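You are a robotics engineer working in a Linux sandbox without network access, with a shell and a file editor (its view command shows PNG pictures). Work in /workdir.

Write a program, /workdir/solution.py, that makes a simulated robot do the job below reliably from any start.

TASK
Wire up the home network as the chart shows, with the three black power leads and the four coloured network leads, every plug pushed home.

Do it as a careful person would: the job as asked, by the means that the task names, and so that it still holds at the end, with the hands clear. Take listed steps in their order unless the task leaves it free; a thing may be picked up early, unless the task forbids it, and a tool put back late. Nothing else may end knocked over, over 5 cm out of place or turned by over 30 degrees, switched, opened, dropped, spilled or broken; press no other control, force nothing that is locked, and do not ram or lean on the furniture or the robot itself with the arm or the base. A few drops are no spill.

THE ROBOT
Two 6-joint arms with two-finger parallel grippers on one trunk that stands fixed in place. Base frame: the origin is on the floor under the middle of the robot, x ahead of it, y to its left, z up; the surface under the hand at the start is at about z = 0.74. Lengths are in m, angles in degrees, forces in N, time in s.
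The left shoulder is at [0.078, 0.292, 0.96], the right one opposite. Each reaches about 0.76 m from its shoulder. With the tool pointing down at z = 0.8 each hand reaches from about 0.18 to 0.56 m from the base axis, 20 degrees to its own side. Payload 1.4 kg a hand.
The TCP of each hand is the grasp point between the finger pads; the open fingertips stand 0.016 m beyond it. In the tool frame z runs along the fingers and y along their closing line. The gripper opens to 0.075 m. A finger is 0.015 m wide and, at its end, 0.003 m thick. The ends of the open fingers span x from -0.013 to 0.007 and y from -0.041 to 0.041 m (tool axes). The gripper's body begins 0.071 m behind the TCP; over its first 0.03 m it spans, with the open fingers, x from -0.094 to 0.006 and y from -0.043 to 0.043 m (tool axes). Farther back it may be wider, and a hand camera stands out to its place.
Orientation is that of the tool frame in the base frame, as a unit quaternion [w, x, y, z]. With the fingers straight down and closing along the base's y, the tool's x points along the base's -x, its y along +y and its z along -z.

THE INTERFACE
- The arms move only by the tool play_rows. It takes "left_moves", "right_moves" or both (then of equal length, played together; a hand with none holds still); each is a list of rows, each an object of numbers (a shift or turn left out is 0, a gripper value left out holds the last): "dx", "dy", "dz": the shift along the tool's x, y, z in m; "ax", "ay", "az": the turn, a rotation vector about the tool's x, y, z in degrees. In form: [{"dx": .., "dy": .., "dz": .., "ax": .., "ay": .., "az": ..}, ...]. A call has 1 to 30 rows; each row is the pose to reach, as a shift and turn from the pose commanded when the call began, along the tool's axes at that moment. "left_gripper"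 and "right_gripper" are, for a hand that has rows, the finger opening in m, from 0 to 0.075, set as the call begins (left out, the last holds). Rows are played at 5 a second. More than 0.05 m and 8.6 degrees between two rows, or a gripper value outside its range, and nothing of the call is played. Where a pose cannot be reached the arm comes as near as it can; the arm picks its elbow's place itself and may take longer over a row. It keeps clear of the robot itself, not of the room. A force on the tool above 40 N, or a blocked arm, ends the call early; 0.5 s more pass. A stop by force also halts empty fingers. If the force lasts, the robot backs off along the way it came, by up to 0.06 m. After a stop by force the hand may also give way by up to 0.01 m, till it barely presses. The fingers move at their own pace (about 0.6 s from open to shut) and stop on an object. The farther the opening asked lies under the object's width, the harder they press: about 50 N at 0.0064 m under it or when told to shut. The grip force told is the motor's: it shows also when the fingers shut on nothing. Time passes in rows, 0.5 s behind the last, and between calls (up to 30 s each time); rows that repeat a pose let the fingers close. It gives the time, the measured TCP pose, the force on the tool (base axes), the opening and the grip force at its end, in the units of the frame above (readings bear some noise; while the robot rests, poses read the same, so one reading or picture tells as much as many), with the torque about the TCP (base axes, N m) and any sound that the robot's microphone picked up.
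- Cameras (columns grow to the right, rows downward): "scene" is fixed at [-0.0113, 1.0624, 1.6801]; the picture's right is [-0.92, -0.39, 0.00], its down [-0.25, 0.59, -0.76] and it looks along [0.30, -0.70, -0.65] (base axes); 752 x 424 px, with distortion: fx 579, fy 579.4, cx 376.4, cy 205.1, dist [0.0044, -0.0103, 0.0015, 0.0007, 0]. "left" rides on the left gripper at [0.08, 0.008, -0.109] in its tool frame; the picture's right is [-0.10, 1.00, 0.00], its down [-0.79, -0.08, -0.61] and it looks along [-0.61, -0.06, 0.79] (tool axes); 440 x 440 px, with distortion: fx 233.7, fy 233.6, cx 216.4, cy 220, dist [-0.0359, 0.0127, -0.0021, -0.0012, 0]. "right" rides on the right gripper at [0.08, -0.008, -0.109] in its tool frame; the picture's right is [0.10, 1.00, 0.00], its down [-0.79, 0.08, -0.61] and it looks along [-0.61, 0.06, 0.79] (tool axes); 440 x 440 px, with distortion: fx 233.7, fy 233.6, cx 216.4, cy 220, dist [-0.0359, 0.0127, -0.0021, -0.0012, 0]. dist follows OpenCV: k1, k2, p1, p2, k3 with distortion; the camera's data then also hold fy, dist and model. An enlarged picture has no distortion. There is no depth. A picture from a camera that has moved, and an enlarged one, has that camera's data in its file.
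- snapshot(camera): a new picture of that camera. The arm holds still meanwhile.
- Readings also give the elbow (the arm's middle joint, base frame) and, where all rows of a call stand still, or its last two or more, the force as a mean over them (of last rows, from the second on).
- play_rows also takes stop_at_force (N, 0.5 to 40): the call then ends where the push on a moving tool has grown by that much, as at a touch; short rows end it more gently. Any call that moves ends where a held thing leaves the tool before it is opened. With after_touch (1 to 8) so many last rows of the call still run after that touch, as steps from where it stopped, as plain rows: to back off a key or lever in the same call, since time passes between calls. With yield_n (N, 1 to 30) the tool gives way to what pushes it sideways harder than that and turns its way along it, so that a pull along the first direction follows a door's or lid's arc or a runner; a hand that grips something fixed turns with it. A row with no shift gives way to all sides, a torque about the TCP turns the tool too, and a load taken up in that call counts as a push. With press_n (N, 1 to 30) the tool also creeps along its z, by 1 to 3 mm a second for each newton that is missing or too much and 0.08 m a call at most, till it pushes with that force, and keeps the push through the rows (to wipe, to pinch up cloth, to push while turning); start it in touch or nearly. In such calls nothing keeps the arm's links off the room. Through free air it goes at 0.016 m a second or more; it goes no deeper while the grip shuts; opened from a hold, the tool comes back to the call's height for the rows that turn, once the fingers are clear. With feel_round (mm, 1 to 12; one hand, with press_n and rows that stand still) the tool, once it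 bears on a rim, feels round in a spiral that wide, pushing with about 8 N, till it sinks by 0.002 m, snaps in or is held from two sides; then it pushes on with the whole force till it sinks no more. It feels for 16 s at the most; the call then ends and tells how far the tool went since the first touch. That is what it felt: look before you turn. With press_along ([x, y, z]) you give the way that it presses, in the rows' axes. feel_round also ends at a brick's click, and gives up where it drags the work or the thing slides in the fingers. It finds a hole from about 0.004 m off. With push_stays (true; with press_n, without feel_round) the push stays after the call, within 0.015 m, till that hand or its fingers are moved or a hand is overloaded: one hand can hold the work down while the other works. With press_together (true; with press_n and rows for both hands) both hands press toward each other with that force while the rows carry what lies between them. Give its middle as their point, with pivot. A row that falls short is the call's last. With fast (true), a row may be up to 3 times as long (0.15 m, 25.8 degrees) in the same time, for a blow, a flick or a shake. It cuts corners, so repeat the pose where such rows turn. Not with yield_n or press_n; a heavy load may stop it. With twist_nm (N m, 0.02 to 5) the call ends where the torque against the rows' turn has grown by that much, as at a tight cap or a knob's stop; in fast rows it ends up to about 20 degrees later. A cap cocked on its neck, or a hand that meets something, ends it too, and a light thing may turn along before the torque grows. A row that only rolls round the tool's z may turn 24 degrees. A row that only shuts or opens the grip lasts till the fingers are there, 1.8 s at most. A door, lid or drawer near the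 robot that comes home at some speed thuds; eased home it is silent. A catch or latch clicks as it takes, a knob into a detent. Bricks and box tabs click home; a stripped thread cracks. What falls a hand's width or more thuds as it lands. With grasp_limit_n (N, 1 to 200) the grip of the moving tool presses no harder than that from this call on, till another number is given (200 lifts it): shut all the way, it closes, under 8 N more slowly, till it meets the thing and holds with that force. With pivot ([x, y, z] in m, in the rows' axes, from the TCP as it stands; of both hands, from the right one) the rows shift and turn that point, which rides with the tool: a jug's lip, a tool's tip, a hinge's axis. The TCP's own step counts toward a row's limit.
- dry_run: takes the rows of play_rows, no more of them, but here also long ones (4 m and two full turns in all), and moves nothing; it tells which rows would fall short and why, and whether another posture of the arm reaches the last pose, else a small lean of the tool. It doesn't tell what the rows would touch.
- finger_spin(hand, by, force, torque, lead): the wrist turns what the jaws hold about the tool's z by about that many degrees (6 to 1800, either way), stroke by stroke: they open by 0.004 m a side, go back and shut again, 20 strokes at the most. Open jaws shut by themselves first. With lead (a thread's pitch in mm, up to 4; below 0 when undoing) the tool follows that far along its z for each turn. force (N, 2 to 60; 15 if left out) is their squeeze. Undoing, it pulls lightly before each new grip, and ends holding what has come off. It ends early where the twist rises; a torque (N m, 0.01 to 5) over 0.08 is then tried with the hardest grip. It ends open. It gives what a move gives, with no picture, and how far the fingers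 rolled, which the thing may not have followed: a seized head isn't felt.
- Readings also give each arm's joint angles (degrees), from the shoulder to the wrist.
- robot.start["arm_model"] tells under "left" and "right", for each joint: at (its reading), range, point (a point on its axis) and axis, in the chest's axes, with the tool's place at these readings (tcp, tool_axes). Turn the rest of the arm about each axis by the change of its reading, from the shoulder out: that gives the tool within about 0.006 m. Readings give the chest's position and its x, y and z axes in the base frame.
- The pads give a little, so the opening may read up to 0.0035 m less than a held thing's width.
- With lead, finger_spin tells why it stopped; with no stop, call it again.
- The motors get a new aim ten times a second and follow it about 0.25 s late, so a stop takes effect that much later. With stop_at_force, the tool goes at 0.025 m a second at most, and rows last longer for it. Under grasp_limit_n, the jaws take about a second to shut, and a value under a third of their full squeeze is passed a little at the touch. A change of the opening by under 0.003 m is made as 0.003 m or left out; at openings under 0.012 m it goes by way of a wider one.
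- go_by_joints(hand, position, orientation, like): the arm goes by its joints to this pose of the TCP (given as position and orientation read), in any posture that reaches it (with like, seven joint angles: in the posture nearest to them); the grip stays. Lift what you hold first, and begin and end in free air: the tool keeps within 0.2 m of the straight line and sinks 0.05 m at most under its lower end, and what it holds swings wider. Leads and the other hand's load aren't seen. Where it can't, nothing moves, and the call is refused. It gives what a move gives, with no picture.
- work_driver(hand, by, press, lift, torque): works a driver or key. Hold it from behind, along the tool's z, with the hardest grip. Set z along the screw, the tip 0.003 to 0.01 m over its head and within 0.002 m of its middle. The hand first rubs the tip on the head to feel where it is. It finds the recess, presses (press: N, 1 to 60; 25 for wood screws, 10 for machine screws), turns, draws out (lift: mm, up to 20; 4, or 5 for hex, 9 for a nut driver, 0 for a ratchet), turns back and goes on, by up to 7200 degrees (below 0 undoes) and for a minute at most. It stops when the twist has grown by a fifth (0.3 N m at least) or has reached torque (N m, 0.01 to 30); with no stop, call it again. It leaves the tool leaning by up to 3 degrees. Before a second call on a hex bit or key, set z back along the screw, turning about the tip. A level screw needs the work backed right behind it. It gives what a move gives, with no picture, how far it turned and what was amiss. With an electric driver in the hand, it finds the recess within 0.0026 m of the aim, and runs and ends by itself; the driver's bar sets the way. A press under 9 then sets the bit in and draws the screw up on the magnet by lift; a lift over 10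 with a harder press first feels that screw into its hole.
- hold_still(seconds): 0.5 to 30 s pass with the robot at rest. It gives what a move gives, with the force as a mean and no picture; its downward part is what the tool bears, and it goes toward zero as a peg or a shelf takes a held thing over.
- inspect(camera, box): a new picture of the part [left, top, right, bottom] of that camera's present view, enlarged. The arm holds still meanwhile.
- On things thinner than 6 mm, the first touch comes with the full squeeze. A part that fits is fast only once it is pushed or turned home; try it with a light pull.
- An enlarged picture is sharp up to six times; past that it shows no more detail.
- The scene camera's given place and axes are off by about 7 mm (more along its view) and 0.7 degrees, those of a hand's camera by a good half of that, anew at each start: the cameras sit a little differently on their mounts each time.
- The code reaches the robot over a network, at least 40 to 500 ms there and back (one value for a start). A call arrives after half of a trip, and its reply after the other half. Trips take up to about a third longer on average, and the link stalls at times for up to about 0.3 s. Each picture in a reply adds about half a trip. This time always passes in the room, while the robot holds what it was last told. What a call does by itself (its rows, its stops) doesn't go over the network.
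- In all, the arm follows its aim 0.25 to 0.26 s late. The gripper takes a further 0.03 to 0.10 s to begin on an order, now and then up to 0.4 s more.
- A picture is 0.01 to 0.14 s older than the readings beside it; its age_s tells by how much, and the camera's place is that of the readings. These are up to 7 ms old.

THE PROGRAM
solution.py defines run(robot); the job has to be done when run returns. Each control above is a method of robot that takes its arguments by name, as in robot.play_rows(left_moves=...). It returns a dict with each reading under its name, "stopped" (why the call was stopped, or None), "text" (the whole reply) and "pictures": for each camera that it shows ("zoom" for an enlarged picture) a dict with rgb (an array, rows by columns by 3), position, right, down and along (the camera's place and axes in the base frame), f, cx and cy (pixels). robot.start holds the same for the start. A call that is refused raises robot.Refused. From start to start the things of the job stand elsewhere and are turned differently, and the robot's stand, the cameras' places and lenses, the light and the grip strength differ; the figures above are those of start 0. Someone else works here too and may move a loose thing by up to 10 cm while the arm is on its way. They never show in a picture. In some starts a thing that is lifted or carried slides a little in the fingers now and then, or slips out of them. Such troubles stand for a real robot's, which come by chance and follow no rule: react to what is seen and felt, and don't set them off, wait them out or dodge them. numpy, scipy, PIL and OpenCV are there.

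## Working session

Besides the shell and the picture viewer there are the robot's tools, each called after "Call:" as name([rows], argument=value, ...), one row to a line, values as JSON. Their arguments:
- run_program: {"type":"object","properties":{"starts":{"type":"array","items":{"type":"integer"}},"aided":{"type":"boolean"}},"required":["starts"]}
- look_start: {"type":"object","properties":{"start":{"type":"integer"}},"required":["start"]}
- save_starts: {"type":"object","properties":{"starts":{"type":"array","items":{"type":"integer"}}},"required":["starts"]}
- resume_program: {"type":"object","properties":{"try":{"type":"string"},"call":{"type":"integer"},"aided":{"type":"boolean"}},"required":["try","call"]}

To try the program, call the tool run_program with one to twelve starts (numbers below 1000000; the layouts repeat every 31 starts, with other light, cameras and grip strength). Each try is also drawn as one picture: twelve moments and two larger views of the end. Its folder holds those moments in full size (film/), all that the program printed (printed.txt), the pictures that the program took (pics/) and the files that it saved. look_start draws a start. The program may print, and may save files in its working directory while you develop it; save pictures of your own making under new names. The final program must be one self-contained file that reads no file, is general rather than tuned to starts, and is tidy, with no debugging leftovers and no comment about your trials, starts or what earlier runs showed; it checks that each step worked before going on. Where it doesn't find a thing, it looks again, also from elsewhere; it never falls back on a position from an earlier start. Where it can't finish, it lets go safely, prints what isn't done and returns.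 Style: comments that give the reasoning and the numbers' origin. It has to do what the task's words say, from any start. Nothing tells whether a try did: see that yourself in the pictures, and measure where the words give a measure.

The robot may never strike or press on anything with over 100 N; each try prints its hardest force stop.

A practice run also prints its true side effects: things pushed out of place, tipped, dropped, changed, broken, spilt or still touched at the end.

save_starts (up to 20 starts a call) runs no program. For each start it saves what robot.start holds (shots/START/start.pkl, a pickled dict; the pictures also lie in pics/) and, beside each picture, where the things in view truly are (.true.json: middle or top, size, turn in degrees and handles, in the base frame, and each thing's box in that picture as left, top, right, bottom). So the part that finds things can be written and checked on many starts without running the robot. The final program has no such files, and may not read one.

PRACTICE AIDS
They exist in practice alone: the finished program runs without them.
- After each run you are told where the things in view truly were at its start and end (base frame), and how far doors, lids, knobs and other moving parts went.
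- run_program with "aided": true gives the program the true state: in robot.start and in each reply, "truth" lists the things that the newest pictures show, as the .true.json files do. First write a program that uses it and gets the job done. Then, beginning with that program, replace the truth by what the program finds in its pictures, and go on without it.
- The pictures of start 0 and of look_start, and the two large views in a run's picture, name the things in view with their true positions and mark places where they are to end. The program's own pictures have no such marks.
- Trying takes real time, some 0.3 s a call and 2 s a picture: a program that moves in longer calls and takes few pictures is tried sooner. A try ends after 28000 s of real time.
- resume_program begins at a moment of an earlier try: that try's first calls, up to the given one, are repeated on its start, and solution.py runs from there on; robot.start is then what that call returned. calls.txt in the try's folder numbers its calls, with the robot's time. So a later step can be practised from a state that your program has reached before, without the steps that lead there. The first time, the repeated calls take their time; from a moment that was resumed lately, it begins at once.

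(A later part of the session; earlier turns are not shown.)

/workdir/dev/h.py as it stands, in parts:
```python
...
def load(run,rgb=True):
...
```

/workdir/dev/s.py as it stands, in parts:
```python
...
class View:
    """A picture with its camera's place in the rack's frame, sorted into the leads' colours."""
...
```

```bash
cd /workdir
cat dev/e1.py; tail -5 runs/014_start5/calls.txt; python - <<'EOF'
import sys; sys.path[:0]=['/workdir/dev']
from h import load
L=load('/workdir/runs/014_start5',False)
seen=set()
for n,kw,r in L:
    t=r.get('text','')
    for l in t.split('\n'):
        if not l.startswith(('left_','right_','clock','chest')) and l[:25] not in seen: seen.add(l[:25]); print(n,'|',l[:200])
print([ (n,list(r.keys())) for n,kw,r in L if 'heard' in r.get('text','')][:1])
EOF
```

```text
from h import Logged
from k import *
import pickle
np.set_printoptions(suppress=True,linewidth=170)
def park(a):
    a.go(inverse(a.belief.rack())@tool_pose([0.27,0.43*a.sign,0.98]))
def survey(robot):
    B=Belief(); arms=[Arm(robot,s,B) for s in SIDES]
    p=Picture(robot.start['pictures']['scene']); T,sc=locate_rack(p); T=fit_rack(p,T)[0]; o=(p.reported@T)[:3,3]
    B.x[:2]=o[:2]; B.P[0,0]=B.P[1,1]=0.03**2
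    for a in arms: park(a)
    for a in arms:
        s=a.sign
        a.go(inverse(B.rack())@tool_pose([0.33,0.2*s,0.97],0,25))
        p=a.snapshot(6*MM); T,sc=locate_rack(p); T=fit_rack(p,T)[0]
        a.see_rack([p],guess=T)
        a.go(tool_pose([-0.17,0.36*s,0.10]))
        for gap in (0.075,0.045,0.02):
            a.play([np.eye(4)]*3,grip=gap); a.see_fingers()
        for y,x,z,yaw,lean in((0.27,-0.12,0.09,0,35),(0.2,-0.08,0.07,-20,35),(0.12,-0.10,0.10,20,20),(0.05,-0.06,0.06,0,35),(-0.03,-0.10,0.07,0,35)):
            a.go(tool_pose([x,y*s,z],yaw*s,lean)); p=a.snapshot()
            a.see_rack([p],guess=fit_rack(p,inverse(a.camera()),True)[0])
        a.go(tool_pose([-0.15,0,0.2],0,20)); park(a)
    print(np.round(B.x[:4],4)); 
    for a in arms: print(np.round(np.degrees(B.x[a.first:a.first+6]),2),np.round(B.x[a.first+15:a.first+18]*1e3,1))
    return B,arms
def run(robot):
    robot=Logged(robot); B,arms=survey(robot)
    pickle.dump((robot.n,B,[(a.chain,a.told_mount) for a in arms]),open('/workdir/tmp/state.pkl','wb')); print('calls',robot.n)
    a=arms[0]; rng=np.random.default_rng(0)
    a.go(tool_pose([-0.15,0.2,0.15],0,35))
    for k in range(8):
        t=tool_pose([-0.06,rng.uniform(0,0.3),0.07],0,35); a.go(shifted(t,-0.02,0,0.01))
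        out=[]
        for i in range(6):
            a.go(t); out.append(np.round(a.miss(t)[3:]*1e3,1).tolist())
        print(out, np.round(np.degrees(a.miss(t)[:3]),1)); a.see_rack([a.snapshot()])
273 340.4 s play_rows
274 340.7 s snapshot
275 342.6 s play_rows
276 342.9 s snapshot
277 343.4 s snapshot
start | 5.27 times; it has an f, cx and cy of its own
play_rows | left joints allow a turn about the tool's z of: [120.0, -120.0]
snapshot | taken
inspect | 3.53 times; it has an f, cx and cy of its own
play_rows | heard: snap
inspect | 3.83 times; it has an f, cx and cy of its own
inspect | 3.47 times; it has an f, cx and cy of its own
play_rows | left hand out of reach, approached as far as the arm can: row 1 (row 1: joint 4 at its end (1 is at the shoulder); short by 0.02 m and 1.0 degrees)
inspect | 3.76 times; it has an f, cx and cy of its own
play_rows | right joints allow a turn about the tool's z of: [80.0, -160.0]
inspect | 3.97 times; it has an f, cx and cy of its own
inspect | 3.59 times; it has an f, cx and cy of its own
inspect | 3.65 times; it has an f, cx and cy of its own
play_rows | right hand out of reach, approached as far as the arm can: row 7 (row 7: joint 4 at its end (1 is at the shoulder); short by 0.005 m and 2.0 degrees)
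[('play_rows', ['stopped', 'text', 'clock', 'left_position', 'left_orientation', 'left_force', 'left_mean force', 'left_ft_torque', 'left_finger_gap', 'left_finger_force', 'left_joint angles', 'left_elbow', 'right_position', 'right_orientation', 'right_force', 'right_mean force', 'right_ft_torque', 'right_finger_gap', 'right_finger_force', 'right_joint angles', 'right_elbow', "left joints allow a turn about the tool's z of", 'chest position', 'chest axes', 'heard', 'pictures'])]
```

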